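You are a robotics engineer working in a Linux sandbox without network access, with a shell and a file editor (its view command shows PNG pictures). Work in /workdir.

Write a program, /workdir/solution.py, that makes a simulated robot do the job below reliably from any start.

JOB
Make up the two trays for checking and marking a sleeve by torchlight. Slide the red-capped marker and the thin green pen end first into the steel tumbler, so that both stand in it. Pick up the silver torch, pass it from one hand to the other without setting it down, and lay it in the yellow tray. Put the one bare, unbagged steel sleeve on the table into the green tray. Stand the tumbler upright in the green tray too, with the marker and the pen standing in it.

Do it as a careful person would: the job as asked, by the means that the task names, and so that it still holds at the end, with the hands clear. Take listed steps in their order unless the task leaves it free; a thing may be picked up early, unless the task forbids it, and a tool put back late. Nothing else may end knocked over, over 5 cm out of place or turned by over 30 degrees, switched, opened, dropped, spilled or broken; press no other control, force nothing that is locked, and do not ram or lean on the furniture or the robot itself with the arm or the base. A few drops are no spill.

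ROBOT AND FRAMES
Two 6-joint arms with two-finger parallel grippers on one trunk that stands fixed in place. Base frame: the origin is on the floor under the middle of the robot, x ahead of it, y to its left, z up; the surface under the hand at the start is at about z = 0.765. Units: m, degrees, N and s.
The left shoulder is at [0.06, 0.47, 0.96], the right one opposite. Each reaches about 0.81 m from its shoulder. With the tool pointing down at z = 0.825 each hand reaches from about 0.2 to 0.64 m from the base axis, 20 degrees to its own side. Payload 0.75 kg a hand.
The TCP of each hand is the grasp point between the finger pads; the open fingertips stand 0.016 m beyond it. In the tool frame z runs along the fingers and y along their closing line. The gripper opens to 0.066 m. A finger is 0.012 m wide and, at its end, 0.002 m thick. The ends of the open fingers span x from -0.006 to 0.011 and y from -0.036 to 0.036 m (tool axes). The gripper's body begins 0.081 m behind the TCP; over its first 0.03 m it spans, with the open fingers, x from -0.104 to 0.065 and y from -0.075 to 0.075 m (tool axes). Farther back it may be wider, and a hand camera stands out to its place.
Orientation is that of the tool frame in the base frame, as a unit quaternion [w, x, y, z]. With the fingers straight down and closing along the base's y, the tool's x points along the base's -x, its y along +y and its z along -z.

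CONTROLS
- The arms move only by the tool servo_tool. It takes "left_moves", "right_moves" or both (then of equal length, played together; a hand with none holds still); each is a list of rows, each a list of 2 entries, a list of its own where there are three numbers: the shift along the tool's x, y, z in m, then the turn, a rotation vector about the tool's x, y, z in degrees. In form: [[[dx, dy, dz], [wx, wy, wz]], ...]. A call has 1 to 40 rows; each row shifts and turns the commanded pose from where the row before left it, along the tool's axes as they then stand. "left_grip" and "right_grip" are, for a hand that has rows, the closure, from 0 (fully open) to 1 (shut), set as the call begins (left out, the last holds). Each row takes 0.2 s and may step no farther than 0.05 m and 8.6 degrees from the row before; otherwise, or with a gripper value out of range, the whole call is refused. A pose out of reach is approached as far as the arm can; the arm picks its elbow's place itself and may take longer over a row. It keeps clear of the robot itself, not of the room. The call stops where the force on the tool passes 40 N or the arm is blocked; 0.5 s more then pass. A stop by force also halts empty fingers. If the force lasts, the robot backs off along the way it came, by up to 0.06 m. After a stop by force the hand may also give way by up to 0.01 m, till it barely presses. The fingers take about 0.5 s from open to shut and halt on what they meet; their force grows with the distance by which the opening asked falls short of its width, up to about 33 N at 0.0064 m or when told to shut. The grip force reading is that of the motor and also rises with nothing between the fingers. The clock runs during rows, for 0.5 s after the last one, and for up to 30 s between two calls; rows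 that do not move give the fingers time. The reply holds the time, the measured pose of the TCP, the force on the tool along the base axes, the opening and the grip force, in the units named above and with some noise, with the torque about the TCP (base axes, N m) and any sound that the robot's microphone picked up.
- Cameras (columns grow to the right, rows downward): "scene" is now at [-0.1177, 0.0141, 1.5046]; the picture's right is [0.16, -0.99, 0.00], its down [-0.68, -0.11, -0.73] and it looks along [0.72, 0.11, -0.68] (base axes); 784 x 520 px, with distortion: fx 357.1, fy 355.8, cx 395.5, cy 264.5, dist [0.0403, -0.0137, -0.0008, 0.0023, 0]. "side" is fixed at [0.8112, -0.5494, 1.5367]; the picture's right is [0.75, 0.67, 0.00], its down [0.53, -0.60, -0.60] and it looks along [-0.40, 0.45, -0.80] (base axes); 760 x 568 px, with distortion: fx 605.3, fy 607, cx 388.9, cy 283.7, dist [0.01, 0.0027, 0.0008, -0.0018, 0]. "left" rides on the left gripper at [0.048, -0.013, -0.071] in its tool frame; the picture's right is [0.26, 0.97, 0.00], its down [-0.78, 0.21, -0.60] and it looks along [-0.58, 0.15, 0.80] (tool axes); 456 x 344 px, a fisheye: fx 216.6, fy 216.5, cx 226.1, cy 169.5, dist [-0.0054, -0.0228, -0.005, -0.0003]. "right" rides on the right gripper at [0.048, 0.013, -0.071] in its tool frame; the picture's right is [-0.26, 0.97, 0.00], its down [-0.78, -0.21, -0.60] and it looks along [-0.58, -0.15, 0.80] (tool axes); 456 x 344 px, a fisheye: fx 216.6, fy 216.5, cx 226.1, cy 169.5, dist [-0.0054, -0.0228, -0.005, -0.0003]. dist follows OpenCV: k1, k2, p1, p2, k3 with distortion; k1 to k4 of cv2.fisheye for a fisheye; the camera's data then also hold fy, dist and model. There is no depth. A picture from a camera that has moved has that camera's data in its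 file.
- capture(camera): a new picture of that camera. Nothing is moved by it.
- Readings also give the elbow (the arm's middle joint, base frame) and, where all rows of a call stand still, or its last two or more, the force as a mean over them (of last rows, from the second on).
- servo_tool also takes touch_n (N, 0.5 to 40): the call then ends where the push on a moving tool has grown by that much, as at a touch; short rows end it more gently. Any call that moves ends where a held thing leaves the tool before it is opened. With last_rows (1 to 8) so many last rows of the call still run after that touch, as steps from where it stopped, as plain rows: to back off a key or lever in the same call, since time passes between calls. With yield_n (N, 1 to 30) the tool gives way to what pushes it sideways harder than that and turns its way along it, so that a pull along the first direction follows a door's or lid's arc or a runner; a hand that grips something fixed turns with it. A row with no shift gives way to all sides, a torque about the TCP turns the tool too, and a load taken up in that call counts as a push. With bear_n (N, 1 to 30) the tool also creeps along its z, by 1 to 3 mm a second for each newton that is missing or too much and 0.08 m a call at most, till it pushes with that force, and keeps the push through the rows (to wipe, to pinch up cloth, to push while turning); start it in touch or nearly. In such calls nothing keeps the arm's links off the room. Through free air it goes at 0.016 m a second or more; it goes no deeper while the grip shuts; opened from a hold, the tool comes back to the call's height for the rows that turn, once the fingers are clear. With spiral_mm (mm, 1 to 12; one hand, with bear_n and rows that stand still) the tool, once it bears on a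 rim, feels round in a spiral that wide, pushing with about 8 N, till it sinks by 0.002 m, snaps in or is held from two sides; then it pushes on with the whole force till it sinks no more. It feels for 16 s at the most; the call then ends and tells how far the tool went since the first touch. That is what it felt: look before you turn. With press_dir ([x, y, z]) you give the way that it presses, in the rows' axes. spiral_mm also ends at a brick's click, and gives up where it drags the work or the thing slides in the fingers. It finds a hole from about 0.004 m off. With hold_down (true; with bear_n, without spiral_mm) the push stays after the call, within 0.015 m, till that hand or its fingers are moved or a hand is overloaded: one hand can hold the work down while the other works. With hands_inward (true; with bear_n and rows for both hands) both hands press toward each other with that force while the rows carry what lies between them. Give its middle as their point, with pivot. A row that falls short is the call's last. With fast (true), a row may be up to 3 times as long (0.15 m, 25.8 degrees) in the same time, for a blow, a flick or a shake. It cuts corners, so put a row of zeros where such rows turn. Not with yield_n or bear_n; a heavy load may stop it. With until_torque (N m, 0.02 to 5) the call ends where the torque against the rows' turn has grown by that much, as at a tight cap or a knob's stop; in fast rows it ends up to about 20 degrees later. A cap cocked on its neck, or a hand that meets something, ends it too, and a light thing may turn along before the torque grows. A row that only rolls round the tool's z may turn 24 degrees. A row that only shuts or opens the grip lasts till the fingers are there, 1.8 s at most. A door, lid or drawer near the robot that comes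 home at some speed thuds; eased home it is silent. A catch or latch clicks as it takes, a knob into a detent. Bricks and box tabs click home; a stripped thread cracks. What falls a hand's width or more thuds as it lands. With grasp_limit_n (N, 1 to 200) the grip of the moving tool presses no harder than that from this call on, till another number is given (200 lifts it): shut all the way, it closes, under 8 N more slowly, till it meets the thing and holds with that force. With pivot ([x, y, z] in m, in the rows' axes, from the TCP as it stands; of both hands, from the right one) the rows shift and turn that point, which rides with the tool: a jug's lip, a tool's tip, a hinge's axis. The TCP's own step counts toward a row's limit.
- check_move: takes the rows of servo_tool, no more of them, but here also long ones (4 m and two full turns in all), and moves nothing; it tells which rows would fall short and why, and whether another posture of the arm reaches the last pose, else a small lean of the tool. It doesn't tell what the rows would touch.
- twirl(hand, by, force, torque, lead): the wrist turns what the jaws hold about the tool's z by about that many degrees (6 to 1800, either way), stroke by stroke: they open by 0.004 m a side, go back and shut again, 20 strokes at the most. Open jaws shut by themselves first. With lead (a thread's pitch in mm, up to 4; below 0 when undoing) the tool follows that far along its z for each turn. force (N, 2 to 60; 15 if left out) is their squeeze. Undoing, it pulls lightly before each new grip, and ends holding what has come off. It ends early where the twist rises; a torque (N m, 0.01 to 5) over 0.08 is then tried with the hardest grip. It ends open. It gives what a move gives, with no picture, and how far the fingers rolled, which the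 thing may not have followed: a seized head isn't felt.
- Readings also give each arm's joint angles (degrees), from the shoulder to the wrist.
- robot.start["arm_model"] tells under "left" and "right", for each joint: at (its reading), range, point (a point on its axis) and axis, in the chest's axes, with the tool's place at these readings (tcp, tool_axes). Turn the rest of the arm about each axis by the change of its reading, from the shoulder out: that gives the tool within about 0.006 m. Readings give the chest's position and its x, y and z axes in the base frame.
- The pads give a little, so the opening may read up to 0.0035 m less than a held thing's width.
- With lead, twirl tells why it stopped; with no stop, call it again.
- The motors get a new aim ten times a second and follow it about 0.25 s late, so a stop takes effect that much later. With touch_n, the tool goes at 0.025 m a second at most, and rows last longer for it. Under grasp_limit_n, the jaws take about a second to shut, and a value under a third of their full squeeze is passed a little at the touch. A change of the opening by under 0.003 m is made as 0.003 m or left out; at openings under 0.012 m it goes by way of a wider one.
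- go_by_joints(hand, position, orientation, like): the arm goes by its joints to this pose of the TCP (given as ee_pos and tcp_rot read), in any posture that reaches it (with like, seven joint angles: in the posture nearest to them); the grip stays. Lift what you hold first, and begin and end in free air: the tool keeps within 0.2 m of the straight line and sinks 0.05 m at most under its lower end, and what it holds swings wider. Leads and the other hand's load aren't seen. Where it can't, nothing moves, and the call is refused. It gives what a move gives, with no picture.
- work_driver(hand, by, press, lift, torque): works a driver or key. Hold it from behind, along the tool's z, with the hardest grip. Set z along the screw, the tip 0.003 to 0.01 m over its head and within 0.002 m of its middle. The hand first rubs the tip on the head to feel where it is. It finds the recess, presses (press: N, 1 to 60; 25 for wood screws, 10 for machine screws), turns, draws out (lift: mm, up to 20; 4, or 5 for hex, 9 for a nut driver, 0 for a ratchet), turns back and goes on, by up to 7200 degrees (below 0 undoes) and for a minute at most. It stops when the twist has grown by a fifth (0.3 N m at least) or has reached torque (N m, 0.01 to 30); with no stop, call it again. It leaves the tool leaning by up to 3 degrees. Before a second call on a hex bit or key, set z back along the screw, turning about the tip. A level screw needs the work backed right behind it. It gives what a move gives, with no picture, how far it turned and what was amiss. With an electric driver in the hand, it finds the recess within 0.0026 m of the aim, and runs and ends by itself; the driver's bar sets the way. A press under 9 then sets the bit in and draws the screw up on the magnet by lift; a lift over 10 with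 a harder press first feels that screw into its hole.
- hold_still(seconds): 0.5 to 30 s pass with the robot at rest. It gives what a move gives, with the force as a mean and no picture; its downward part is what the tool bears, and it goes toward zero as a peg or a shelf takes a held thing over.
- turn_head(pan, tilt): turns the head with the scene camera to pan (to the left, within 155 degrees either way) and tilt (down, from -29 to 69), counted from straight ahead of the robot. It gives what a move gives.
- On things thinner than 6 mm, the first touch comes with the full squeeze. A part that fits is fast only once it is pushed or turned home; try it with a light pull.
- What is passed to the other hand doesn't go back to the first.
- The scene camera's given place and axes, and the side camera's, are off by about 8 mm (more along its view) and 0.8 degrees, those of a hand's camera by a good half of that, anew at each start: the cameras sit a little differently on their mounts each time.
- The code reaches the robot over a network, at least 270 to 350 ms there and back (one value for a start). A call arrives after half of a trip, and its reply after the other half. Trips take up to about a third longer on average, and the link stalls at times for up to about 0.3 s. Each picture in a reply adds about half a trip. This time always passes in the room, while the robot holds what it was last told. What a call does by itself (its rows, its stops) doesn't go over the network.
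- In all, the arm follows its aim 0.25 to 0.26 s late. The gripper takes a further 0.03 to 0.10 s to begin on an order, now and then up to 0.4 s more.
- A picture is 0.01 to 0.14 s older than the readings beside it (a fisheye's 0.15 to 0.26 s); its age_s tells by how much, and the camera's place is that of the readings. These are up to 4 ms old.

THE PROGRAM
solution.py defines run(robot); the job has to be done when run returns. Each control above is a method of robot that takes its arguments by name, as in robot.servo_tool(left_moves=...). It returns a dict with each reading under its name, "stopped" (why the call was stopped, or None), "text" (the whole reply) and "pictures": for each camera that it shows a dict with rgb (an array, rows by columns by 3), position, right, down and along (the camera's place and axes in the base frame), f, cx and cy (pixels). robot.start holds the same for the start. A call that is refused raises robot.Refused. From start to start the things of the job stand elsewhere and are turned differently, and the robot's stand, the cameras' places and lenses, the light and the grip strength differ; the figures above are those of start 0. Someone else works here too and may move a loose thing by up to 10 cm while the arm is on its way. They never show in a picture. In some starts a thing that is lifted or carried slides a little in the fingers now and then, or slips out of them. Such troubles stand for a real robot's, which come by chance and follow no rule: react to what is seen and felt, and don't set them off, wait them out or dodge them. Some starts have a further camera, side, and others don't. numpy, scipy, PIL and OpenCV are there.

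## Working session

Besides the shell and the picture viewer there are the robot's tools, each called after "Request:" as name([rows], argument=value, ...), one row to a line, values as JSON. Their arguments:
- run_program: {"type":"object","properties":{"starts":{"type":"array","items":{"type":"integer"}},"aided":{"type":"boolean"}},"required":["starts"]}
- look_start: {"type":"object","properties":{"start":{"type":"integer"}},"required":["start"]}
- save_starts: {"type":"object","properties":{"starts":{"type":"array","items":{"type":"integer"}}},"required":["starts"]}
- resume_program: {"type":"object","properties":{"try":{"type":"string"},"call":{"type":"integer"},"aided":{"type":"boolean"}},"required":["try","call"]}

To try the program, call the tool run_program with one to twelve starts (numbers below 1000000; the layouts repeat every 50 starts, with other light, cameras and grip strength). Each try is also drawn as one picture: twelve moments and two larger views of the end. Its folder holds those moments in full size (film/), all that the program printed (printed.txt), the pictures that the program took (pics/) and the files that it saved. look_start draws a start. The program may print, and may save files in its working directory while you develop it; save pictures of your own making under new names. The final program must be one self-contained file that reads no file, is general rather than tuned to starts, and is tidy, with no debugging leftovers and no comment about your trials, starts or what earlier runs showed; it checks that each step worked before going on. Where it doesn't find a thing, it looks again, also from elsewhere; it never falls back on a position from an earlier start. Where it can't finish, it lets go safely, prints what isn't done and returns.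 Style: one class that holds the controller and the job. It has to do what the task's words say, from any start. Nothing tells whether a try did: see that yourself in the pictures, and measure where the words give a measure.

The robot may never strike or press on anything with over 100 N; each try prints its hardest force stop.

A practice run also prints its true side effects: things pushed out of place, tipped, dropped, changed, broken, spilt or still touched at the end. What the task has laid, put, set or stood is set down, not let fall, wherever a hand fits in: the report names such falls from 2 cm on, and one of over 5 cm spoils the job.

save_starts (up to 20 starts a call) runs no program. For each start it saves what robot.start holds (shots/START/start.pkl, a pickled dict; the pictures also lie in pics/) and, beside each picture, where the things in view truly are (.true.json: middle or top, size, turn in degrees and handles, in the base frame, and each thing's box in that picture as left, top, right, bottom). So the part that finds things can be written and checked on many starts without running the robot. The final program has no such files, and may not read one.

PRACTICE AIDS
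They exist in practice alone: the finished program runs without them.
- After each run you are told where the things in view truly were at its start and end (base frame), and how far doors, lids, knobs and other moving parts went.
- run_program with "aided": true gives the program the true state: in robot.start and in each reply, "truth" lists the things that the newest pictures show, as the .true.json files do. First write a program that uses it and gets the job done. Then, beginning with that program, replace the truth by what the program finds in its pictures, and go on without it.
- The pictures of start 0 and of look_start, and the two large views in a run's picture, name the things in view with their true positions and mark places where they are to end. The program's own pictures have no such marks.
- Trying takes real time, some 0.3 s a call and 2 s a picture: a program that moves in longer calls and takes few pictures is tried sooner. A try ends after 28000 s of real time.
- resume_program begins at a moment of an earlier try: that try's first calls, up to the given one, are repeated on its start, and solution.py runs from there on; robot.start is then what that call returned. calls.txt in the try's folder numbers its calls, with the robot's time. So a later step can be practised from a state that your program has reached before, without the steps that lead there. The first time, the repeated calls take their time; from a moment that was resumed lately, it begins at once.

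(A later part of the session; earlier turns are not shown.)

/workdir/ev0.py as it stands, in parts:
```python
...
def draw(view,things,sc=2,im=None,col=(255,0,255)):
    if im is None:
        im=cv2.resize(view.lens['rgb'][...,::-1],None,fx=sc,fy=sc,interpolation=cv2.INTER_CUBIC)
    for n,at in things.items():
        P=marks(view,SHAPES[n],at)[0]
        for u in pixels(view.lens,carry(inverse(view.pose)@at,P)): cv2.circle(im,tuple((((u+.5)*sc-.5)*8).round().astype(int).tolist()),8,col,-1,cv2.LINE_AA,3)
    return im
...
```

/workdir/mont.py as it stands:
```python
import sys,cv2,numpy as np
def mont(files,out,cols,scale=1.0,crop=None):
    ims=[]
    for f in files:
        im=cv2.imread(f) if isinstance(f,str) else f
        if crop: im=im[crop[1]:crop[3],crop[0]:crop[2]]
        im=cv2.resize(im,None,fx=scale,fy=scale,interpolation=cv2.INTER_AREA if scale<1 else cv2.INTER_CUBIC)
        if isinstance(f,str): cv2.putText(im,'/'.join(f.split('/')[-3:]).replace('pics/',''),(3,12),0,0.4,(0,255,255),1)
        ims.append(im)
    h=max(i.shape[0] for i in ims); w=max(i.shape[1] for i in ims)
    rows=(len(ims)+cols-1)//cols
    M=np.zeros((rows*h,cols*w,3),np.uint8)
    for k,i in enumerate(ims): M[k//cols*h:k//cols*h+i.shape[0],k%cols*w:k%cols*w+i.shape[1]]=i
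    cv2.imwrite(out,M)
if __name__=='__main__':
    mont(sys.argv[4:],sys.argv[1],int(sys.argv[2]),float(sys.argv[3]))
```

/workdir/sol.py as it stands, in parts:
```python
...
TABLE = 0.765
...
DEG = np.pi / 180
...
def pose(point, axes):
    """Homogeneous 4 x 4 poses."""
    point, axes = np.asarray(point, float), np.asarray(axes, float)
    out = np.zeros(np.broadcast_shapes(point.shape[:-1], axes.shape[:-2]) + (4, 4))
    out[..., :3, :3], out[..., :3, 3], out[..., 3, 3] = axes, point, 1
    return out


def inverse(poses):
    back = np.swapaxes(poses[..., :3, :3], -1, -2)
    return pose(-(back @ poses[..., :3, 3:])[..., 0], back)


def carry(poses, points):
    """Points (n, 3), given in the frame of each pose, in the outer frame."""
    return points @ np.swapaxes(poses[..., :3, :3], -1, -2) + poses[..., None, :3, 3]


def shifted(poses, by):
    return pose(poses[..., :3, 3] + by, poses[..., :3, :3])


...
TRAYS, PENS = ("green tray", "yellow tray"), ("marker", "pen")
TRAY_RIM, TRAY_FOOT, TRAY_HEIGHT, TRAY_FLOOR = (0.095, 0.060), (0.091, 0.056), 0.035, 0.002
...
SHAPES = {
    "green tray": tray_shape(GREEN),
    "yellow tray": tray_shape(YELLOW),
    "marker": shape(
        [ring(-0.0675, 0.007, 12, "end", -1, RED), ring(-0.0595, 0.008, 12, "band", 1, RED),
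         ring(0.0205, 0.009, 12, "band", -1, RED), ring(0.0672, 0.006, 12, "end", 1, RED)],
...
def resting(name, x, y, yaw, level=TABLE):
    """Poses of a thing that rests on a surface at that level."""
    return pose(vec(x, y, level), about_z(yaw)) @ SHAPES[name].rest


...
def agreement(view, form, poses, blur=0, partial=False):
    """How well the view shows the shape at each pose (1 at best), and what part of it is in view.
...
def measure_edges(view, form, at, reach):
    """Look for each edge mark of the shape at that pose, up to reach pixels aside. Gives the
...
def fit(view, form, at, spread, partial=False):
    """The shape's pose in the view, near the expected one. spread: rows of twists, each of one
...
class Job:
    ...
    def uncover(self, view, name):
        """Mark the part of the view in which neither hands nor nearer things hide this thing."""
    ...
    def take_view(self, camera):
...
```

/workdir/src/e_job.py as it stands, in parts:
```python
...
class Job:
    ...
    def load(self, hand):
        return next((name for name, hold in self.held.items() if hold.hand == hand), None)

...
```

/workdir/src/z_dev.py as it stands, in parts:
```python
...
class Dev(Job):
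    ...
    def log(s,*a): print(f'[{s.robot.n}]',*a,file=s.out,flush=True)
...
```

```bash
cd /workdir && cat > lg.sh <<'E'
#!/bin/bash
# lg.sh run from to : compact log
awk -v a=${2:-0} -v b=${3:-9999} '{n=substr($1,2)+0} n>=a && n<=b' runs/$1*/log.txt | sed -e 's/np.float64//g; s/; the commanded pose.*//; s/<run_path>.//; s/, /,/g; s/  */ /g' | cut -c1-${4:-200}
E
chmod +x lg.sh; ./lg.sh 009 51 217 | grep -v -E '^\S+ (travel|plan_pick|green tray ok|yellow tray (ok|MISS))' | sed 's/ q \[[^]]*\]//' | cut -c1-170 | head -230
```

```text
[51] grip right 0 -> 0.0172 21.1
[52] slide right [0.404,-0.159,0.832] err [-0.5,-0.1,-3.3] [-0.3,0.1,0.1] F [-1.6,-0.8,-10.0] w 0.0172 20.7
[53] LOOK right None d [1.9,2.5,-0.8] e [-1.5,-0.5,3.1]
[53] marker ok [(0.67,0.51,1.3)] est-true [3.3,5.1,-3.5] tilt 53 held [40.9,0.1,24.8] axis [-0.923,-0.008,-0.385]
[53] pen ok [(0.59,1.0,0.8)] est-true [2.1,7.1,1.0] tilt 54
[55] LOOK right tumbler d [1.7,3.1,1.6] e [0.2,-1.5,3.4]
[55] marker ok [(0.62,0.52,0.6)] est-true [4.8,-1.5,2.8] tilt 90 held [42.2,0.3,22.5] axis [-0.938,-0.01,-0.348]
[55] tumbler ok [(0.65,0.71,2.0)] est-true [3.8,1.6,-0.5] tilt 0
[57] slide right [0.557,0.027,0.981] err [0.7,1.1,1.1] [0.3,-0.1,-0.1] F [4.0,1.9,5.0] w 0.0172 20.9
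[58] slide right [0.557,0.027,0.881] err [-1.1,1.6,7.8] [0.7,0.1,0.5] F [-15.0,-11.2,9.0] w 0.0168 21.4
[59] grip right 0.044 -> 0.0439 0.0
[60] slide right [0.537,-0.037,0.9] err [0.9,-0.8,-4.2] [-0.5,0.3,-0.2] F [15.4,12.1,-7.6] w 0.0439 0.1
[61] grip right 0.066 -> 0.0657 0.0
[63] LOOK right tumbler d [1.1,2.7,2.0] e [-0.4,-2.1,3.5]
[63] marker ok [(0.71,0.31,1.0)] est-true [-7.9,-19.4,-2.7] tilt 90
[63] tumbler ok [(0.77,0.9,1.4)] est-true [4.9,-3.4,-0.5] tilt 0
[63] torch ok [(0.36,1.0,1.2)] est-true [0.9,2.7,-3.3] tilt 0
[63] ===== pen
[66] LOOK right pen d [2.0,-1.6,-0.4] e [-1.8,-1.9,1.7]
[66] torch ok [(0.44,1.0,2.8)] est-true [1.4,4.1,-3.3] tilt 0
[66] sleeve ok [(0.51,0.94,0.7)] est-true [2.9,3.1,0.5] tilt 0
[66] pen ok [(0.58,1.0,0.8)] est-true [2.0,5.1,1.0] tilt 54
[68] LOOK right pen d [2.2,-1.4,-0.3] e [-1.9,-1.6,1.8]
[68] torch ok [(0.43,0.54,0.7)] est-true [1.4,4.2,-3.3] tilt 0
[68] sleeve MISS [(-0.02,0.6,0.9)] est-true [33.8,-80.9,0.5] tilt 0
[68] pen ok [(0.56,1.0,0.7)] est-true [0.4,4.0,1.0] tilt 54
[69] grip right 0.036 -> 0.0357 0.0
[71] slide right [0.347,-0.08,0.815] err [-0.9,0.9,2.9] [0.0,-0.1,-0.2] F [1.8,4.4,5.9] w 0.0357 0.1
[72] slide right [0.354,-0.08,0.78] err [-0.0,-1.3,0.9] [0.1,-0.0,0.6] F [-11.8,-14.0,7.9] w 0.0353 0.1
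[73] grip right 0 -> 0.0105 20.9
[74] slide right [0.355,-0.079,0.831] err [-1.1,-1.7,-4.5] [-0.3,0.4,-0.5] F [-1.3,-2.2,-10.0] w 0.0103 21.7
[75] LOOK right None d [2.2,-1.3,-0.5] e [-1.8,-1.3,1.8]
[75] sleeve ok [(-0.08,1.0,0.5),(0.44,0.88,0.6),(0.24,0.47,0.5),(0.43,0.88,0.3)] est-true [0.6,3.6,0.5] tilt 0
[75] pen ok [(0.7,0.62,1.5)] est-true [-1.1,2.3,1.5] tilt 73 held [47.6,-1.6,17.7] axis [0.985,-0.021,0.171]
[77] LOOK right tumbler d [-0.5,0.5,3.4] e [-0.3,-1.9,2.3]
[77] marker ok [(0.61,0.49,2.0)] est-true [12.8,4.2,-1.8] tilt 90
[77] tumbler ok [(0.45,0.51,2.1)] est-true [5.8,-4.9,-0.5] tilt 0
[77] pen ok [(0.67,0.65,1.2)] est-true [5.6,-2.6,4.6] tilt 92 held [46.4,-2.3,21.2] axis [0.975,-0.036,0.221]
[79] slide right [0.565,0.006,0.984] err [1.2,0.2,-0.1] [-0.1,0.1,-0.2] F [-17.5,-11.8,4.3] w 0.0103 20.6
[80] slide right [0.565,0.006,0.884] err [1.1,1.4,7.7] [0.9,-0.2,0.1] F [-16.4,-10.9,10.6] w 0.0088 20.7
[81] grip right 0.036 -> 0.0359 0.0
[82] slide right [0.548,-0.061,0.887] err [-0.7,0.3,-5.6] [-0.1,0.4,-0.1] F [15.9,10.2,-11.2] w 0.0359 0.0
[83] grip right 0.066 -> 0.0659 0.0
[85] LOOK right tumbler d [0.5,1.6,3.0] e [0.2,-2.4,2.2]
[85] marker MISS [(0.38,0.34,1.5)] est-true [20.3,-8.4,-2.8] tilt 78
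[85] tumbler ok [(0.6,0.86,1.4)] est-true [4.4,-7.5,-0.5] tilt 0
[85] pen ok [(0.51,0.38,1.6)] est-true [-28.2,7.0,5.2] tilt 86
[85] ===== torch
[88] LOOK left torch d [1.6,5.4,1.6] e [3.9,-0.2,2.4]
[88] torch ok [(0.33,1.0,0.9)] est-true [-0.8,2.1,-3.3] tilt 0
[88] sleeve ok [(0.41,1.0,1.0)] est-true [0.3,1.5,0.5] tilt 0
[90] LOOK left torch d [0.8,5.1,-1.2] e [3.4,0.1,1.9]
[90] torch ok [(0.35,0.92,0.9)] est-true [-1.7,2.2,-3.3] tilt 0
[90] sleeve ok [(0.45,0.58,0.7)] est-true [0.5,1.2,0.5] tilt 0
[91] slide left [0.369,0.232,0.82] err [-0.0,-1.0,-0.4] [-0.2,-0.2,-0.1] F [3.4,-1.2,6.0] w 0.0521 0.1
[92] slide left [0.367,0.233,0.785] err [-0.8,0.0,-0.5] [-0.1,0.2,-0.1] F [2.4,-1.9,5.2] w 0.0521 0.1
[93] grip left 0 -> 0.0262 21.7
[94] slide left [0.366,0.233,0.833] err [-0.4,0.3,-0.7] [0.2,0.4,-0.1] F [-1.4,1.0,-11.0] w 0.0262 21.3
[95] LOOK left None d [0.8,4.3,-1.3] e [3.6,0.1,2.0]
[95] torch ok [(0.38,0.69,1.2)] est-true [-4.4,1.0,-1.0] tilt 0 held [-6.8,-0.3,-3.2] axis [1.0,-0.006,0.027]
[95] sleeve ok [(0.39,0.47,0.5)] est-true [0.5,1.6,0.5] tilt 0
[97] LOOK left None d [0.4,2.4,-0.7] e [3.6,0.1,2.0]
[97] tumbler MISS [(0.23,0.27,5.0)] est-true [3.6,-8.0,-0.5] tilt 0
[97] torch ok [(0.4,0.73,0.4)] est-true [3.3,5.5,1.2] tilt 51 held [-8.2,-0.1,-2.5] axis [1.0,-0.007,0.021]
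[99] LOOK right torch d [0.2,0.6,1.8] e [0.2,-2.4,2.4]
[99] tumbler MISS [(0.4,0.59,1.7)] est-true [3.6,-8.0,-0.5] tilt 0
[99] torch ok [(0.62,0.89,1.9)] est-true [7.1,-0.3,-1.0] tilt 51 held [-11.2,-1.9,3.4] axis [0.998,0.046,-0.046]
[100] grip right 0.052 -> 0.0519 0.0
[102] slide right [0.441,-0.045,0.841] err [0.6,-0.1,-0.4] [-0.1,0.2,-0.3] F [-11.3,-7.7,6.0] w 0.0519 0.0
[103] slide right [0.435,-0.011,0.835] err [0.8,-0.6,0.9] [0.2,-0.3,-0.1] F [-13.1,-10.1,7.7] w 0.0519 0.0
[104] grip right 0 -> 0.0258 20.8
[105] grip left 0.066 -> 0.0659 0.0
[106] slide left [0.397,0.049,0.881] err [-0.9,0.9,1.6] [-0.3,0.3,-0.1] F [11.5,-11.1,-8.3] w 0.0659 0.1
[108] LOOK right None d [0.2,0.4,1.3] e [0.2,-2.4,2.4]
[108] torch ok [(0.5,0.45,1.4)] est-true [6.4,-6.1,-2.1] tilt 51 held [31.0,-0.2,2.3] axis [0.981,0.001,0.196]
[110] LOOK right yellow tray d [1.2,-0.4,-1.0] e [-1.1,-1.6,2.6]
[110] torch ok [(0.42,0.44,0.9)] est-true [-2.3,0.9,6.5] tilt 132 held [31.3,0.4,0.7] axis [0.985,0.013,0.17]
[112] slide right [0.579,-0.23,0.822] err [3.0,-0.4,2.6] [-0.1,-0.6,0.1] F [-10.7,-4.7,1.3] w 0.0258 21.1
[113] slide right [0.579,-0.23,0.777] err [0.5,1.2,8.3] [0.3,-0.3,-0.3] F [-1.6,-1.4,11.2] w 0.0256 21.2
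[114] grip right 0.052 -> 0.0504 0.0
[115] slide right [0.577,-0.244,0.854] err [-3.0,-0.7,-13.5] [-1.1,1.2,0.1] F [-0.3,1.0,-7.8] w 0.0517 0.0
[116] grip right 0.066 -> 0.0657 0.0
[118] LOOK right torch d [8.4,-2.5,-0.8] e [-0.5,-0.3,2.9]
[118] torch ok [(0.24,0.95,1.5)] est-true [6.4,0.6,0.7] tilt 143
[118] ===== sleeve
[121] LOOK left sleeve d [1.9,4.0,2.1] e [3.5,-0.4,2.1]
[121] sleeve ok [(0.63,1.0,1.8)] est-true [-3.6,-0.4,0.5] tilt 0
[123] LOOK left sleeve d [1.4,4.0,4.5] e [3.1,-0.5,2.2]
[123] sleeve ok [(0.54,0.96,1.4)] est-true [-3.8,-1.5,0.5] tilt 0
[124] slide left [0.32,0.069,0.827] err [-1.3,0.8,-1.7] [0.3,0.0,-0.3] F [-3.0,4.4,3.3] w 0.034 0.0
[125] slide left [0.32,0.069,0.792] err [1.0,-1.4,0.6] [0.1,0.1,0.2] F [0.7,-2.4,5.1] w 0.034 0.0
[126] grip left 0 -> 0.0118 21.2
[127] slide left [0.321,0.068,0.842] err [-1.5,3.6,-7.8] [0.9,0.3,-0.2] F [-1.2,0.3,-13.1] w 0.0118 21.1
[128] LOOK left None d [1.3,3.8,4.2] e [3.1,-0.5,2.2]
[128] sleeve ok [(0.37,0.51,1.6)] est-true [-4.4,-1.6,5.4] tilt 1 held [4.3,28.0,22.2] axis [-0.05,-0.007,-0.999]
[129] STOP the left hand was stopped: stopped in row 11 (left hand): the held thing left the tool
[129] RECOVER Setback: the left hand was stopped: stopped in row 11 (left hand): the held thing left the tool
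[130] LOOK left None d [2.0,3.9,1.6] e [3.2,0.0,2.2]
[130] sleeve MISS [(-0.08,0.28,3.1)] est-true [95.7,70.1,87.6] tilt 0 held [4.3,28.0,22.2] axis [-0.05,-0.007,-0.999]
[131] grip left 0.03 -> 0.03 0.0
[132] slide left [0.456,0.136,0.925] err [-1.3,0.2,-5.5] [0.5,0.7,0.0] F [-1.1,0.6,-8.2] w 0.03 0.0
[134] LOOK scene None d [-12.2,2.3,3.1] e [0.2,-0.6,-0.9]
[134] marker ok [(0.55,0.41,0.8)] est-true [0.9,6.4,-1.0] tilt 78
[134] tumbler ok [(0.43,1.0,2.7)] est-true [3.0,0.1,-0.5] tilt 0
[134] torch ok [(0.23,1.0,0.9)] est-true [5.0,-0.3,0.7] tilt 143
[134] sleeve ok [(0.33,1.0,0.4),(0.14,0.8,1.1),(0.13,0.3,0.0),(0.34,1.0,0.1)] est-true [0.8,2.3,0.5] tilt 0
[134] pen ok [(0.34,0.36,0.0)] est-true [-12.2,-3.2,1.1] tilt 86
[135] grip left 0.066 -> 0.0659 0.0
[137] LOOK left sleeve d [3.0,5.4,3.3] e [3.0,0.0,2.1]
[137] marker ok [(0.69,0.45,1.8)] est-true [0.3,0.6,1.1] tilt 78
[137] tumbler ok [(0.49,1.0,1.2)] est-true [2.5,-0.6,-0.5] tilt 0
[137] sleeve ok [(0.58,1.0,2.6)] est-true [-0.7,-0.7,0.5] tilt 0
[137] pen ok [(0.31,0.28,0.2)] est-true [-2.8,40.6,-1.9] tilt 86
[139] LOOK left sleeve d [2.6,4.8,1.3] e [2.8,0.1,2.1]
[139] tumbler MISS [(0.39,1.0,1.3),(0.28,0.43,0.5),(0.26,0.44,0.2),(0.36,1.0,1.1)] est-true [2.5,-0.6,-0.5] tilt 0
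[139] sleeve ok [(0.45,1.0,1.0)] est-true [-0.8,-1.3,0.5] tilt 0
[141] LOOK left sleeve d [3.1,3.1,1.2] e [3.8,-0.2,2.7]
[141] marker ok [(0.57,0.17,0.2)] est-true [25.6,-1.0,-4.3] tilt 78
[141] tumbler ok [(0.45,0.63,1.6)] est-true [2.3,0.4,-0.5] tilt 0
[141] torch MISS [(0.18,1.0,1.4),(0.19,0.6,0.8),(0.16,0.23,1.8),(0.05,0.19,0.3)] est-true [4.7,-0.6,0.7] tilt 143
[141] sleeve ok [(0.52,0.95,1.8)] est-true [2.6,-0.7,0.5] tilt 0
[141] pen ok [(0.47,0.3,1.1)] est-true [-3.4,-3.4,1.0] tilt 86
[142] slide left [0.363,0.064,0.827] err [-0.5,-1.7,-0.1] [-0.2,-0.1,-0.1] F [1.7,-3.2,5.5] w 0.034 0.2
[143] slide left [0.363,0.064,0.792] err [0.9,0.4,-0.7] [-0.2,-0.1,-0.2] F [0.5,-2.2,5.4] w 0.034 0.0
[144] grip left 0 -> 0.0118 21.0
[145] slide left [0.364,0.064,0.841] err [-1.4,2.8,-8.5] [1.2,0.9,0.0] F [-0.1,0.3,-13.4] w 0.0118 21.3
[146] LOOK left None d [2.9,2.9,1.2] e [3.8,-0.2,2.7]
[146] sleeve ok [(0.37,0.52,1.1)] est-true [-2.3,-1.5,2.6] tilt 1 held [3.8,27.9,24.3] axis [-0.016,-0.008,-1.0]
[148] LOOK left green tray d [1.3,3.0,2.5] e [3.4,0.6,2.4]
[148] tumbler MISS [(0.32,0.55,1.5)] est-true [2.3,0.1,-0.5] tilt 0
[148] sleeve ok [(0.48,0.53,1.6)] est-true [0.2,0.3,4.3] tilt 3 held [3.6,27.1,30.0] axis [-0.022,-0.003,-1.0]
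[150] slide left [0.555,0.237,0.84] err [0.4,-0.2,-0.6] [-0.0,-0.3,-0.3] F [7.3,-2.8,0.8] w 0.0113 20.8
[151] slide left [0.555,0.237,0.795] err [0.8,-1.4,8.5] [-0.1,-0.6,0.0] F [3.9,-2.6,4.8] w 0.0115 21.3
[152] grip left 0.034 -> 0.0344 0.0
[153] slide left [0.553,0.237,0.871] err [0.5,0.8,-1.8] [0.4,0.4,0.2] F [-0.5,-0.2,-8.7] w 0.0344 0.0
[154] grip left 0.066 -> 0.0659 0.1
[156] LOOK left sleeve d [3.8,3.7,-2.9] e [2.7,1.4,2.3]
[156] sleeve ok [(0.75,0.97,3.5)] est-true [3.1,0.5,-1.5] tilt 0
[156] ===== tumbler
[159] LOOK left tumbler d [2.9,2.9,-2.2] e [2.7,1.4,2.3]
[159] tumbler MISS [(0.3,1.0,1.2),(0.22,1.0,0.6),(0.19,1.0,0.7),(0.14,1.0,0.3)] est-true [1.6,0.1,-0.5] tilt 0
[159] RECOVER Setback: the tumbler is not where it was
[160] grip left 0.066 -> 0.0659 0.0
[161] slide left [0.491,0.094,1.035] err [-0.5,0.1,-4.2] [0.2,0.3,-0.0] F [-0.2,-0.6,-8.3] w 0.0659 0.0
[163] LOOK scene None d [-13.1,1.7,2.4] e [0.2,-0.6,-0.8]
[163] marker ok [(0.5,0.42,0.3)] est-true [-1.6,6.1,-1.4] tilt 78
[163] tumbler ok [(0.42,0.42,0.0),(0.41,1.0,0.1),(0.3,1.0,0.6),(0.41,1.0,0.1)] est-true [1.8,1.4,-0.5] tilt 0
[163] torch ok [(0.24,1.0,0.8)] est-true [4.3,-1.3,0.7] tilt 143
[163] sleeve ok [(0.4,1.0,2.0)] est-true [4.7,3.0,-1.5] tilt 0
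[163] pen ok [(0.53,0.29,0.9)] est-true [-13.0,-4.4,1.0] tilt 86
[165] LOOK left tumbler d [9.1,2.8,-2.6] e [1.2,-1.5,2.8]
[165] marker ok [(0.75,0.4,1.1)] est-true [-3.8,1.3,-0.7] tilt 78
[165] tumbler ok [(0.58,1.0,0.6)] est-true [1.1,0.3,-0.5] tilt 0
[165] torch ok [(0.28,1.0,1.5)] est-true [3.4,-1.8,0.7] tilt 143
[165] sleeve ok [(0.45,0.8,2.0)] est-true [5.4,2.9,-1.5] tilt 0
[165] pen ok [(0.41,0.31,0.7)] est-true [-13.5,-1.1,1.4] tilt 86
[167] LOOK left tumbler d [10.2,3.5,-3.1] e [1.0,-1.7,2.5]
[167] marker ok [(0.76,0.38,1.2)] est-true [-0.9,2.4,-0.8] tilt 78
[167] tumbler ok [(0.55,1.0,0.7)] est-true [1.9,0.8,-0.5] tilt 0
[167] torch MISS [(0.19,1.0,2.0),(0.26,0.36,0.7),(0.16,0.57,0.7),(0.17,0.24,0.0)] est-true [3.4,-1.8,0.7] tilt 143
[167] sleeve ok [(0.3,1.0,2.2)] est-true [5.0,2.5,-1.5] tilt 0
[167] pen ok [(0.45,0.3,1.4)] est-true [-4.9,-0.2,-2.5] tilt 86
[168] grip left 0.026 -> 0.026 0.0
[170] slide left [0.532,0.008,0.885] err [-0.4,-2.2,0.6] [0.0,0.1,0.0] F [-14.3,18.0,0.2] w 0.026 0.0
[171] slide left [0.555,0.004,0.86] err [0.2,1.0,-0.5] [0.1,-0.1,0.1] F [-16.5,19.0,2.5] w 0.026 0.1
[172] grip left 0 -> 0.0145 21.5
[172] RECOVER Setback: the left hand closed to 0.015 m on the tumbler
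[173] grip left 0.03 -> 0.0304 0.1
[174] slide left [0.524,0.009,0.897] err [-0.4,1.9,-7.6] [0.8,0.6,0.1] F [15.3,-19.9,-4.6] w 0.0304 0.0
[176] grip left 0.066 -> 0.0659 0.0
[178] LOOK left tumbler d [-1.1,1.5,-0.0] e [0.9,-0.1,2.2]
[178] tumbler MISS [(0.41,1.0,4.5),(0.32,0.48,0.1),(0.31,1.0,0.6),(0.2,1.0,0.5)] est-true [-3.5,8.5,-0.5] tilt 0
[178] RECOVER Setback: the tumbler is not where it was
[179] grip left 0.066 -> 0.0659 0.1
[180] slide left [0.529,0.178,0.995] err [-0.8,-0.5,-1.0] [-0.2,0.3,0.2] F [17.8,-8.6,-1.6] w 0.0659 0.0
[182] LOOK scene None d [-13.8,3.0,2.1] e [0.2,-0.7,-1.0]
[182] marker ok [(0.5,0.61,0.9)] est-true [9.7,-4.0,2.0] tilt 69
[182] tumbler ok [(0.4,0.44,0.0),(0.47,1.0,0.6),(0.33,0.47,0.8),(0.47,1.0,0.1)] est-true [0.6,0.7,-0.5] tilt 0
[182] torch ok [(0.25,1.0,0.5)] est-true [3.6,-2.1,0.7] tilt 143
[182] sleeve ok [(0.44,1.0,1.4)] est-true [6.6,2.9,-1.5] tilt 0
[182] pen ok [(0.32,0.31,0.0)] est-true [2.3,30.2,1.3] tilt 109
[184] LOOK left tumbler d [-1.2,1.2,-4.2] e [1.1,0.4,2.1]
[184] marker ok [(0.56,0.4,1.1)] est-true [-24.9,15.7,2.1] tilt 69
[184] tumbler ok [(0.49,1.0,1.6)] est-true [1.7,0.1,-0.5] tilt 0
[184] pen ok [(0.39,0.26,1.3)] est-true [-2.7,6.2,0.1] tilt 109
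[187] LOOK left tumbler d [0.3,-0.8,-6.4] e [1.5,1.4,-0.4]
[187] marker ok [(0.54,0.56,2.0)] est-true [2.4,10.2,-2.1] tilt 69
[187] tumbler ok [(0.42,1.0,2.3)] est-true [6.1,2.9,-0.5] tilt 0
[187] torch ok [(0.12,0.97,1.8),(0.31,0.42,0.7),(0.26,0.58,0.7),(0.25,0.58,0.0)] est-true [12.0,240.3,-1.3] tilt 143
[187] sleeve ok [(0.8,0.56,2.9)] est-true [5.7,3.1,-1.5] tilt 0
[187] pen MISS [(0.25,0.3,0.8)] est-true [1.6,9.7,0.1] tilt 109
[189] LOOK left tumbler d [1.3,1.8,-5.6] e [1.7,1.7,-0.3]
[189] tumbler MISS [(0.38,0.93,1.6),(0.39,0.52,0.4),(0.38,0.99,0.2),(0.2,1.0,0.3)] est-true [6.0,3.1,-0.5] tilt 0
[189] sleeve ok [(0.74,0.59,2.3)] est-true [5.3,3.0,-1.5] tilt 0
[189] RECOVER Setback: the tumbler is not where it was
[190] grip left 0.066 -> 0.0659 0.0
[191] slide left [0.512,0.126,0.949] err [-0.4,-1.0,0.8] [-0.1,0.2,-0.3] F [15.6,-9.8,-2.2] w 0.0659 0.1
[193] LOOK scene None d [-14.7,3.4,1.8] e [0.1,-0.7,-0.9]
[193] tumbler MISS [(0.63,0.48,0.4),(0.42,0.43,0.0),(0.28,1.0,0.4),(0.21,1.0,0.6)] 
[193] torch ok [(-0.13,1.0,1.3),(0.24,1.0,1.1),(0.18,0.27,0.0),(0.23,1.0,0.9)] est-true [4.6,-3.4,0.7] tilt 143
[193] sleeve ok [(0.42,1.0,1.2)] est-true [5.4,3.2,-1.5] tilt 0
[195] LOOK scene None d [-14.8,2.9,1.9] e [-0.1,-0.8,-0.9]
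[195] marker ok [(0.44,0.62,1.1)] est-true [11.3,-3.5,2.0] tilt 69
[195] tumbler ok [(0.49,1.0,0.8),(0.35,0.47,0.2),(0.31,1.0,0.4),(0.49,1.0,0.2)] est-true [2.4,0.4,-0.5] tilt 0
[195] torch ok [(0.23,1.0,1.0)] est-true [5.1,-2.9,0.7] tilt 143
[195] sleeve ok [(0.42,1.0,1.5)] est-true [5.5,3.2,-1.5] tilt 0
[195] pen ok [(0.41,0.3,0.5)] est-true [4.8,23.4,-1.4] tilt 109
[197] LOOK left tumbler d [6.6,4.6,-5.8] e [1.7,-0.0,1.9]
[197] marker ok [(0.78,0.58,1.4)] est-true [3.5,3.6,-0.1] tilt 69
[197] tumbler ok [(0.46,0.94,1.5)] est-true [1.6,3.2,-0.5] tilt 0
[197] torch ok [(0.2,1.0,3.1)] est-true [3.8,-3.2,0.7] tilt 143
[197] sleeve ok [(0.73,1.0,3.3)] est-true [5.1,2.9,-1.5] tilt 0
[197] pen ok [(0.53,0.36,0.3)] est-true [1.6,5.9,-2.9] tilt 109
[199] LOOK left tumbler d [6.8,2.4,-4.9] e [2.2,-0.1,2.0]
[199] marker ok [(0.76,0.68,1.2)] est-true [4.7,1.8,0.4] tilt 69
[199] tumbler ok [(0.53,1.0,0.9)] est-true [1.7,1.3,-0.5] tilt 0
[199] torch ok [(0.24,1.0,1.7)] est-true [3.2,-3.2,0.7] tilt 143
[199] pen ok [(0.35,0.28,0.4)] est-true [-5.1,1.6,2.3] tilt 109
[200] grip left 0.026 -> 0.026 0.1
[202] slide left [0.56,0.071,0.888] err [0.2,-0.4,3.4] [-0.2,-0.4,0.3] F [-15.7,13.2,0.4] w 0.026 0.0
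[203] slide left [0.578,0.063,0.859] err [-0.1,0.3,-0.3] [-0.2,0.2,-0.1] F [-17.1,13.8,2.0] w 0.026 0.1
[204] grip left 0 -> 0.0042 21.0
[205] slide left [0.579,0.063,0.909] err [-1.1,1.9,-11.1] [1.0,1.0,0.1] F [-0.3,-0.7,-9.1] w 0.0042 20.8
[206] LOOK left None d [6.1,1.8,-4.8] e [2.1,-0.1,2.2]
[206] marker ok [(0.51,0.23,0.4)] est-true [-5.9,-23.1,1.2] tilt 67
[206] tumbler ok [(0.64,0.58,2.9)] est-true [1.7,0.4,-0.3] tilt 2 held [52.6,-19.2,81.4] axis [-0.521,-0.138,-0.842]
[206] torch MISS [(0.16,0.59,1.8)] est-true [3.4,-3.2,0.7] tilt 143
[206] pen ok [(0.54,0.19,1.8)] est-true [-1.4,2.0,-1.0] tilt 95
[208] LOOK left green tray d [6.3,3.3,-4.6] e [2.3,-0.7,2.1]
[208] marker ok [(0.56,0.23,0.4)] est-true [3.9,-24.4,-0.8] tilt 67
```

```bash
cd /workdir/runs/009_start4 && ls o*.jpg | tr '\n' ' '; python3 ../../mont.py ../../v/a.png 3 0.55 o008_right.jpg o015_right.jpg o028_right.jpg o035_right.jpg o037_right.jpg o053_right.jpg
```

```text
o004_scene.jpg o006_right.jpg o008_right.jpg o015_right.jpg o018_right.jpg o019_right.jpg o023_scene.jpg o026_right.jpg o028_right.jpg o035_right.jpg o037_right.jpg o041_scene.jpg o044_right.jpg o046_right.jpg o053_right.jpg o055_right.jpg o063_right.jpg o066_right.jpg o068_right.jpg o075_right.jpg o077_right.jpg o085_right.jpg o088_left.jpg o090_left.jpg o095_left.jpg o097_left.jpg o099_right.jpg o108_right.jpg o110_right.jpg o118_right.jpg o121_left.jpg o123_left.jpg o128_left.jpg o130_left.jpg o134_scene.jpg o137_left.jpg o139_left.jpg o141_left.jpg o146_left.jpg o148_left.jpg o156_left.jpg o159_left.jpg o163_scene.jpg o165_left.jpg o167_left.jpg o178_left.jpg o182_scene.jpg o184_left.jpg o187_left.jpg o189_left.jpg o193_scene.jpg o195_scene.jpg o197_left.jpg o199_left.jpg o206_left.jpg o208_left.jpg o216_left.jpg 
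```

View /workdir/v/a.png

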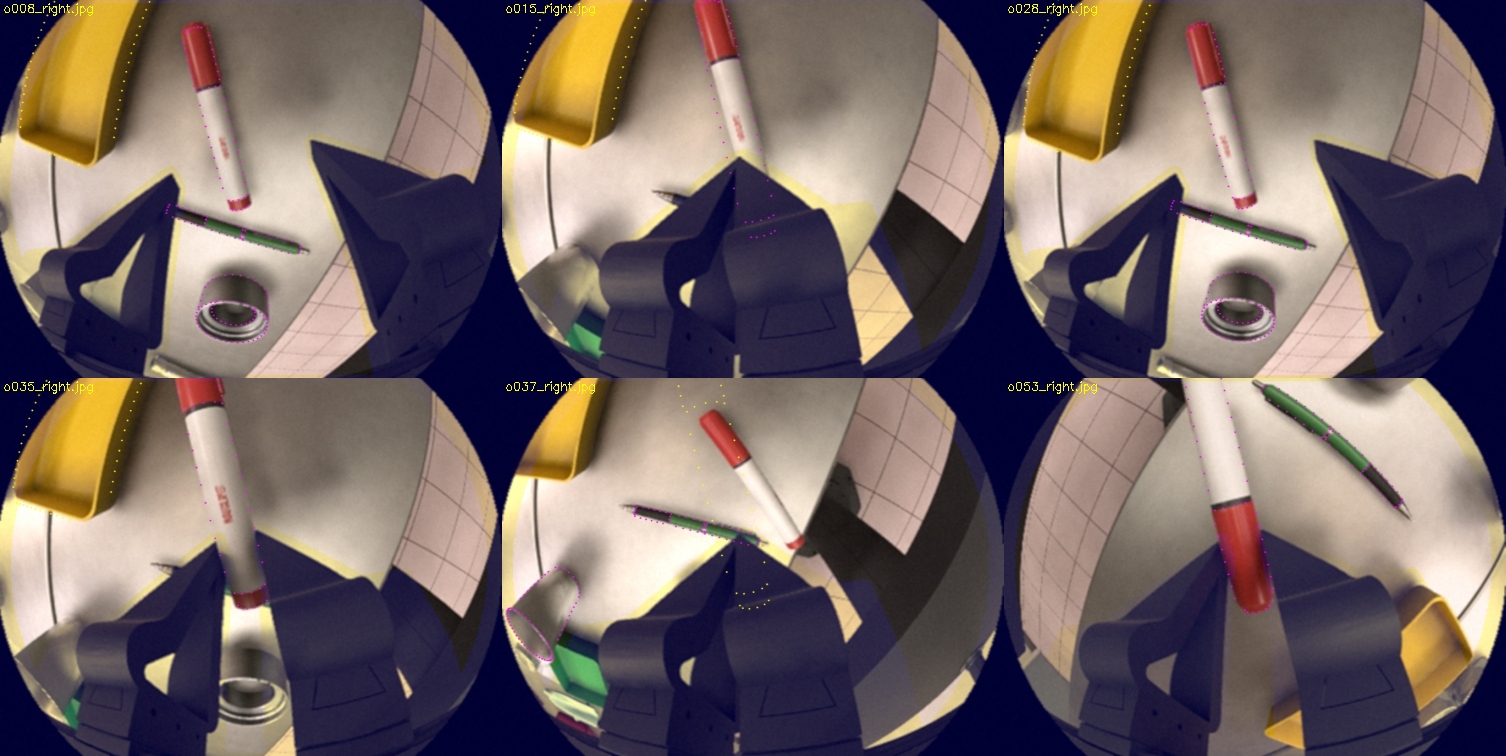

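```bash
cd /workdir/runs/009_start4 && python3 ../../mont.py ../../v/a.png 3 0.62 o063_right.jpg o085_right.jpg o118_right.jpg o159_left.jpg o167_left.jpg o189_left.jpg; cd /workdir; python3 - <<'E'
import pickle
R=pickle.load(open('runs/009_start4/rec.pkl','rb'))
for r in R:
    if r['n'] in (6,8,26,63,85,110,118,167,216): print(r['n'],{k:(t['centre'],t['yaw'],t['tilt'],t['size']) for k,t in r['truth'].items() if k in('yellow tray','marker','pen')})
E
```

```text
6 {'marker': ([0.437, -0.162, 0.774], -58.0, 0, [0.135, 0.02, 0.018]), 'pen': ([0.405, -0.08, 0.77], 0.0, 0, [0.142, 0.012, 0.01]), 'yellow tray': ([0.57, -0.2, 0.782], 90.0, 0, [0.19, 0.12, 0.035])}
8 {'marker': ([0.437, -0.162, 0.774], -58.0, 0, [0.135, 0.02, 0.018]), 'pen': ([0.405, -0.08, 0.77], 0.0, 0, [0.142, 0.012, 0.01]), 'yellow tray': ([0.57, -0.2, 0.782], 90.0, 0, [0.19, 0.12, 0.035])}
26 {'marker': ([0.436, -0.16, 0.774], -58.0, 18, [0.135, 0.02, 0.018]), 'pen': ([0.405, -0.08, 0.77], 0.0, 0, [0.142, 0.012, 0.01]), 'yellow tray': ([0.57, -0.2, 0.782], 90.0, 0, [0.19, 0.12, 0.035])}
63 {'marker': ([0.554, 0.041, 0.836], 136.0, 90, [0.135, 0.02, 0.018]), 'pen': ([0.405, -0.084, 0.769], 0.0, 54, [0.142, 0.012, 0.01]), 'yellow tray': ([0.57, -0.2, 0.782], 90.0, 0, [0.19, 0.12, 0.035])}
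85 {'marker': ([0.545, 0.051, 0.837], 134.0, 78, [0.135, 0.02, 0.018]), 'pen': ([0.56, 0.018, 0.837], 74.0, 86, [0.142, 0.012, 0.01]), 'yellow tray': ([0.57, -0.2, 0.782], 90.0, 0, [0.19, 0.12, 0.035])}
110 {'marker': ([0.545, 0.051, 0.837], 134.0, 78, [0.135, 0.02, 0.018]), 'pen': ([0.56, 0.018, 0.837], 74.0, 86, [0.142, 0.012, 0.01]), 'yellow tray': ([0.57, -0.2, 0.782], 90.0, 0, [0.19, 0.12, 0.035])}
118 {'marker': ([0.545, 0.051, 0.837], 134.0, 78, [0.135, 0.02, 0.018]), 'pen': ([0.56, 0.018, 0.837], 74.0, 86, [0.142, 0.012, 0.01]), 'yellow tray': ([0.562, -0.199, 0.782], 89.0, 0, [0.19, 0.12, 0.035])}
167 {'marker': ([0.545, 0.051, 0.837], 134.0, 78, [0.135, 0.02, 0.018]), 'pen': ([0.56, 0.018, 0.837], 74.0, 86, [0.142, 0.012, 0.01]), 'yellow tray': ([0.562, -0.199, 0.782], 89.0, 0, [0.19, 0.12, 0.035])}
216 {'marker': ([0.572, 0.19, 0.837], 42.0, 67, [0.135, 0.02, 0.018]), 'pen': ([0.563, 0.167, 0.837], 36.0, 95, [0.142, 0.012, 0.01]), 'yellow tray': ([0.562, -0.199, 0.782], 89.0, 0, [0.19, 0.12, 0.035])}
```

View /workdir/v/a.png

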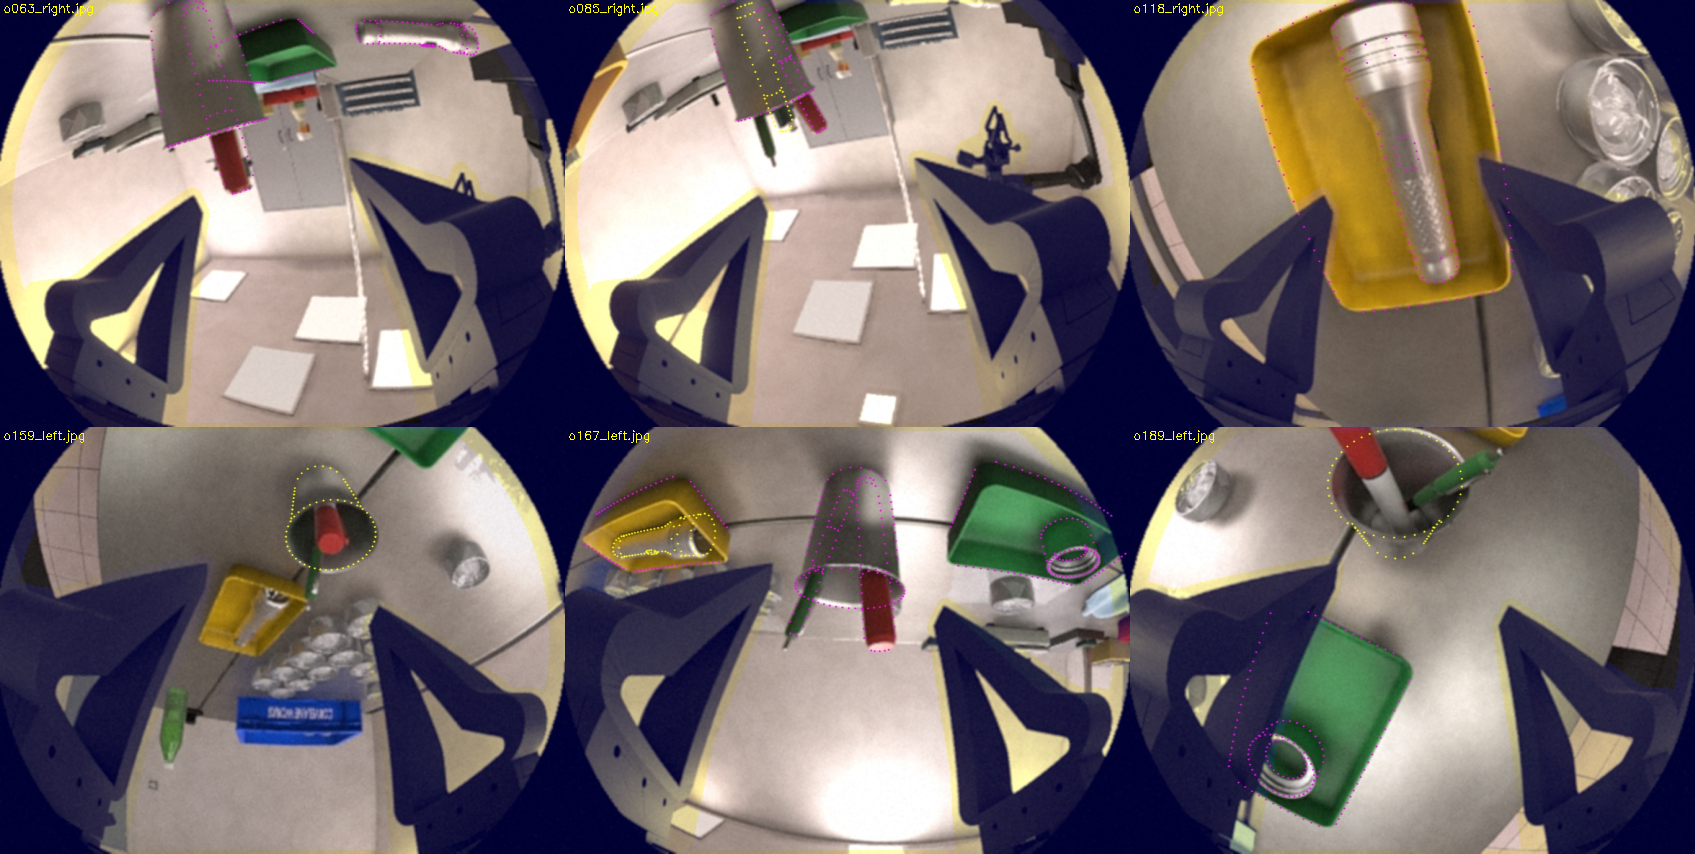

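```bash
cd /workdir && tail -1 runs/009_start4/log.txt; ls runs/009_start4/pics | head -8; ls -la --time-style=full-iso runs/009_start4/ | awk '{print $7,$9}' | sort | sed -n '2,3p;$p'
cat > rp.py <<'E'
"""replay helpers"""
from ev0 import *
import sol,os,types
class Unp(pickle.Unpickler): pass
def runs(pat): return sorted(d for p in pat.split(',') for d in glob.glob(f'runs/{p}*') if os.path.exists(d+'/rec.pkl'))
def recs(d):
    R=pickle.load(open(d+'/rec.pkl','rb')); F=sorted(f for f in glob.glob(d+'/pics/*.png') if '/000_' not in f)
    for r,f in zip(R,F):
        assert r['camera'] in f,(r['n'],f); r['file']=f; r['run']=d[5:]
    return R
def picture(r): return dict(r['pic'],rgb=cv2.imread(r['file'])[...,::-1].copy())
def true_pose(n,t,like=None):
    c=np.array(t['centre'])
    if n in PENS:
        if c[2]<0.78: return resting(n,*c[:2],t['yaw']*DEG)
        return None
    if n=='torch': return resting(n,*c[:2],t['yaw']*DEG,TABLE+.002*(c[2]>9)) if c[2]<.79 else None
    h=SHAPES[n].walls[-1,0]/2
    return resting(n,*c[:2],t['yaw']*DEG,TABLE if c[2]-h<.7665 else c[2]-h) if c[2]-h<.772 and t['tilt']<5 else None
class Fake:
    Refused=Exception
    def __init__(s,r): s.r=r; s.start=None
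    def capture(s,camera): return {'pictures':{camera:picture(s.r)}}
def job_at(r,cls=Job):
    j=cls(Fake(r))
    for k,v in pickle.loads(r['before']).items(): setattr(j,k,v)
    return j
E
cat > t.py <<'E'
from rp import *
out=[]
for d in runs('009'):
  for r in recs(d):
    if r['camera']=='scene': continue
    for n in TRAYS:
        if n not in r['seen']: continue
        j=job_at(r); v=j.take_view(r['camera']); v.pose=r['pose']; j.uncover(v,n); at=r['at'][n]
        F=SHAPES[n]; rim=Record(**{**F.__dict__,'fixed':F.fixed[F.fixed[:,2]>.01]}); foot=Record(**{**F.__dict__,'fixed':F.fixed[F.fixed[:,2]<.01]})
        if agreement(v,F,at[None])[1][0]<.75: continue
        f=fit(v,rim,at,np.diag([.004,.004,.002,.01,.01,.02]))
        P,A,off,w=measure_edges(v,foot,f.pose,10)
        eye=carry(inverse(f.pose),v.pose[None,:3,3])[0]
        for ax in(0,1):
          for sg in(-1,1):
            m=np.isclose(P[:,ax],sg*TRAY_FOOT[ax])
            if m.sum()>6:
                el=np.arctan2(eye[2],sg*eye[ax]-TRAY_FOOT[ax])/DEG; out.append((round(el),round(np.median(off[m])*1000,1),round(off[m].std()*1000,1),ax,r['n'],n[0],round(float(f.score),2)))
for o in sorted(out): print(*o)
E
python3 t.py
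```

```text
[217] time 557.6 1153.4899373054504
000_left.json
000_left.png
000_right.json
000_right.png
000_scene.json
000_scene.png
000_side.json
000_side.png
00:00:00.000000000 calls.txt
00:00:00.000000000 film.png
22:36:50.659102678 .Traceback (most recent call last):
  File "/workdir/t.py", line 12, in <module>
    P,A,off,w=measure_edges(v,foot,f.pose,10)
              ~~~~~~~~~~~~~^^^^^^^^^^^^^^^^^^
  File "/workdir/sol.py", line 414, in measure_edges
    tone, steps = sample(view.tone, places), steps[4:-4]
                  ~~~~~~^^^^^^^^^^^^^^^^^^^
  File "/workdir/sol.py", line 304, in sample
    return cv2.remap(image, places, None, cv2.INTER_LINEAR)
           ~~~~~~~~~^^^^^^^^^^^^^^^^^^^^^^^^^^^^^^^^^^^^^^^
cv2.error: OpenCV(4.12.0) /io/opencv/modules/imgproc/src/imgwarp.cpp:1703: error: (-215:Assertion failed) !_map1.empty() in function 'remap'
```

```bash
cd /workdir && sed -i 's/^        P,A,off,w=measure_edges/        if not len(marks(v,foot,f.pose)[0]): continue\n&/' t.py && python3 t.py
```

```text
40 -1.5 0.4 1 141 y 0.64
41 -0.8 0.4 1 90 g 0.84
53 -2.3 0.9 1 167 g 0.89
54 -0.9 0.2 1 88 g 0.86
65 -1.0 2.6 0 167 g 0.89
70 -2.4 3.1 0 208 g 0.95
79 1.0 0.3 1 110 y 0.91
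```

```bash
cd /workdir && cat > t.py <<'E'
from rp import *
ims=[]
for r in recs(runs('009')[0]):
    if r['n'] in (6,8,46):
        j=job_at(r); v=j.take_view(r['camera']); v.pose=r['pose']
        T={n:true_pose(n,t) for n,t in r['truth'].items()}
        off=(r['at']['marker']-T['marker'])[:3,3]; print(off*1000, (r['at']['yellow tray']-T['yellow tray'])[:3,3]*1000, np.arctan2(r['at']['yellow tray'][1,0],r['at']['yellow tray'][0,0])/DEG)
        im=draw(v,{'yellow tray':r['at']['yellow tray']},3); im=draw(v,{'yellow tray':shifted(T['yellow tray'],off)},3,im,(255,255,0))
        ims.append(im[:700,:560] if r['n']<40 else im[300:1000,800:1360])
mont(ims,'v/a.png',3)
E
python3 t.py
```

```text
[7.02 4.28 0.  ] [16.82  4.13  0.  ] 90.96798551560892
[3.92 4.91 0.  ] [14.16  4.94  0.  ] 90.87012973176074
[3.45 7.02 0.  ] [10.58  2.48  0.  ] 90.63806643561152
```

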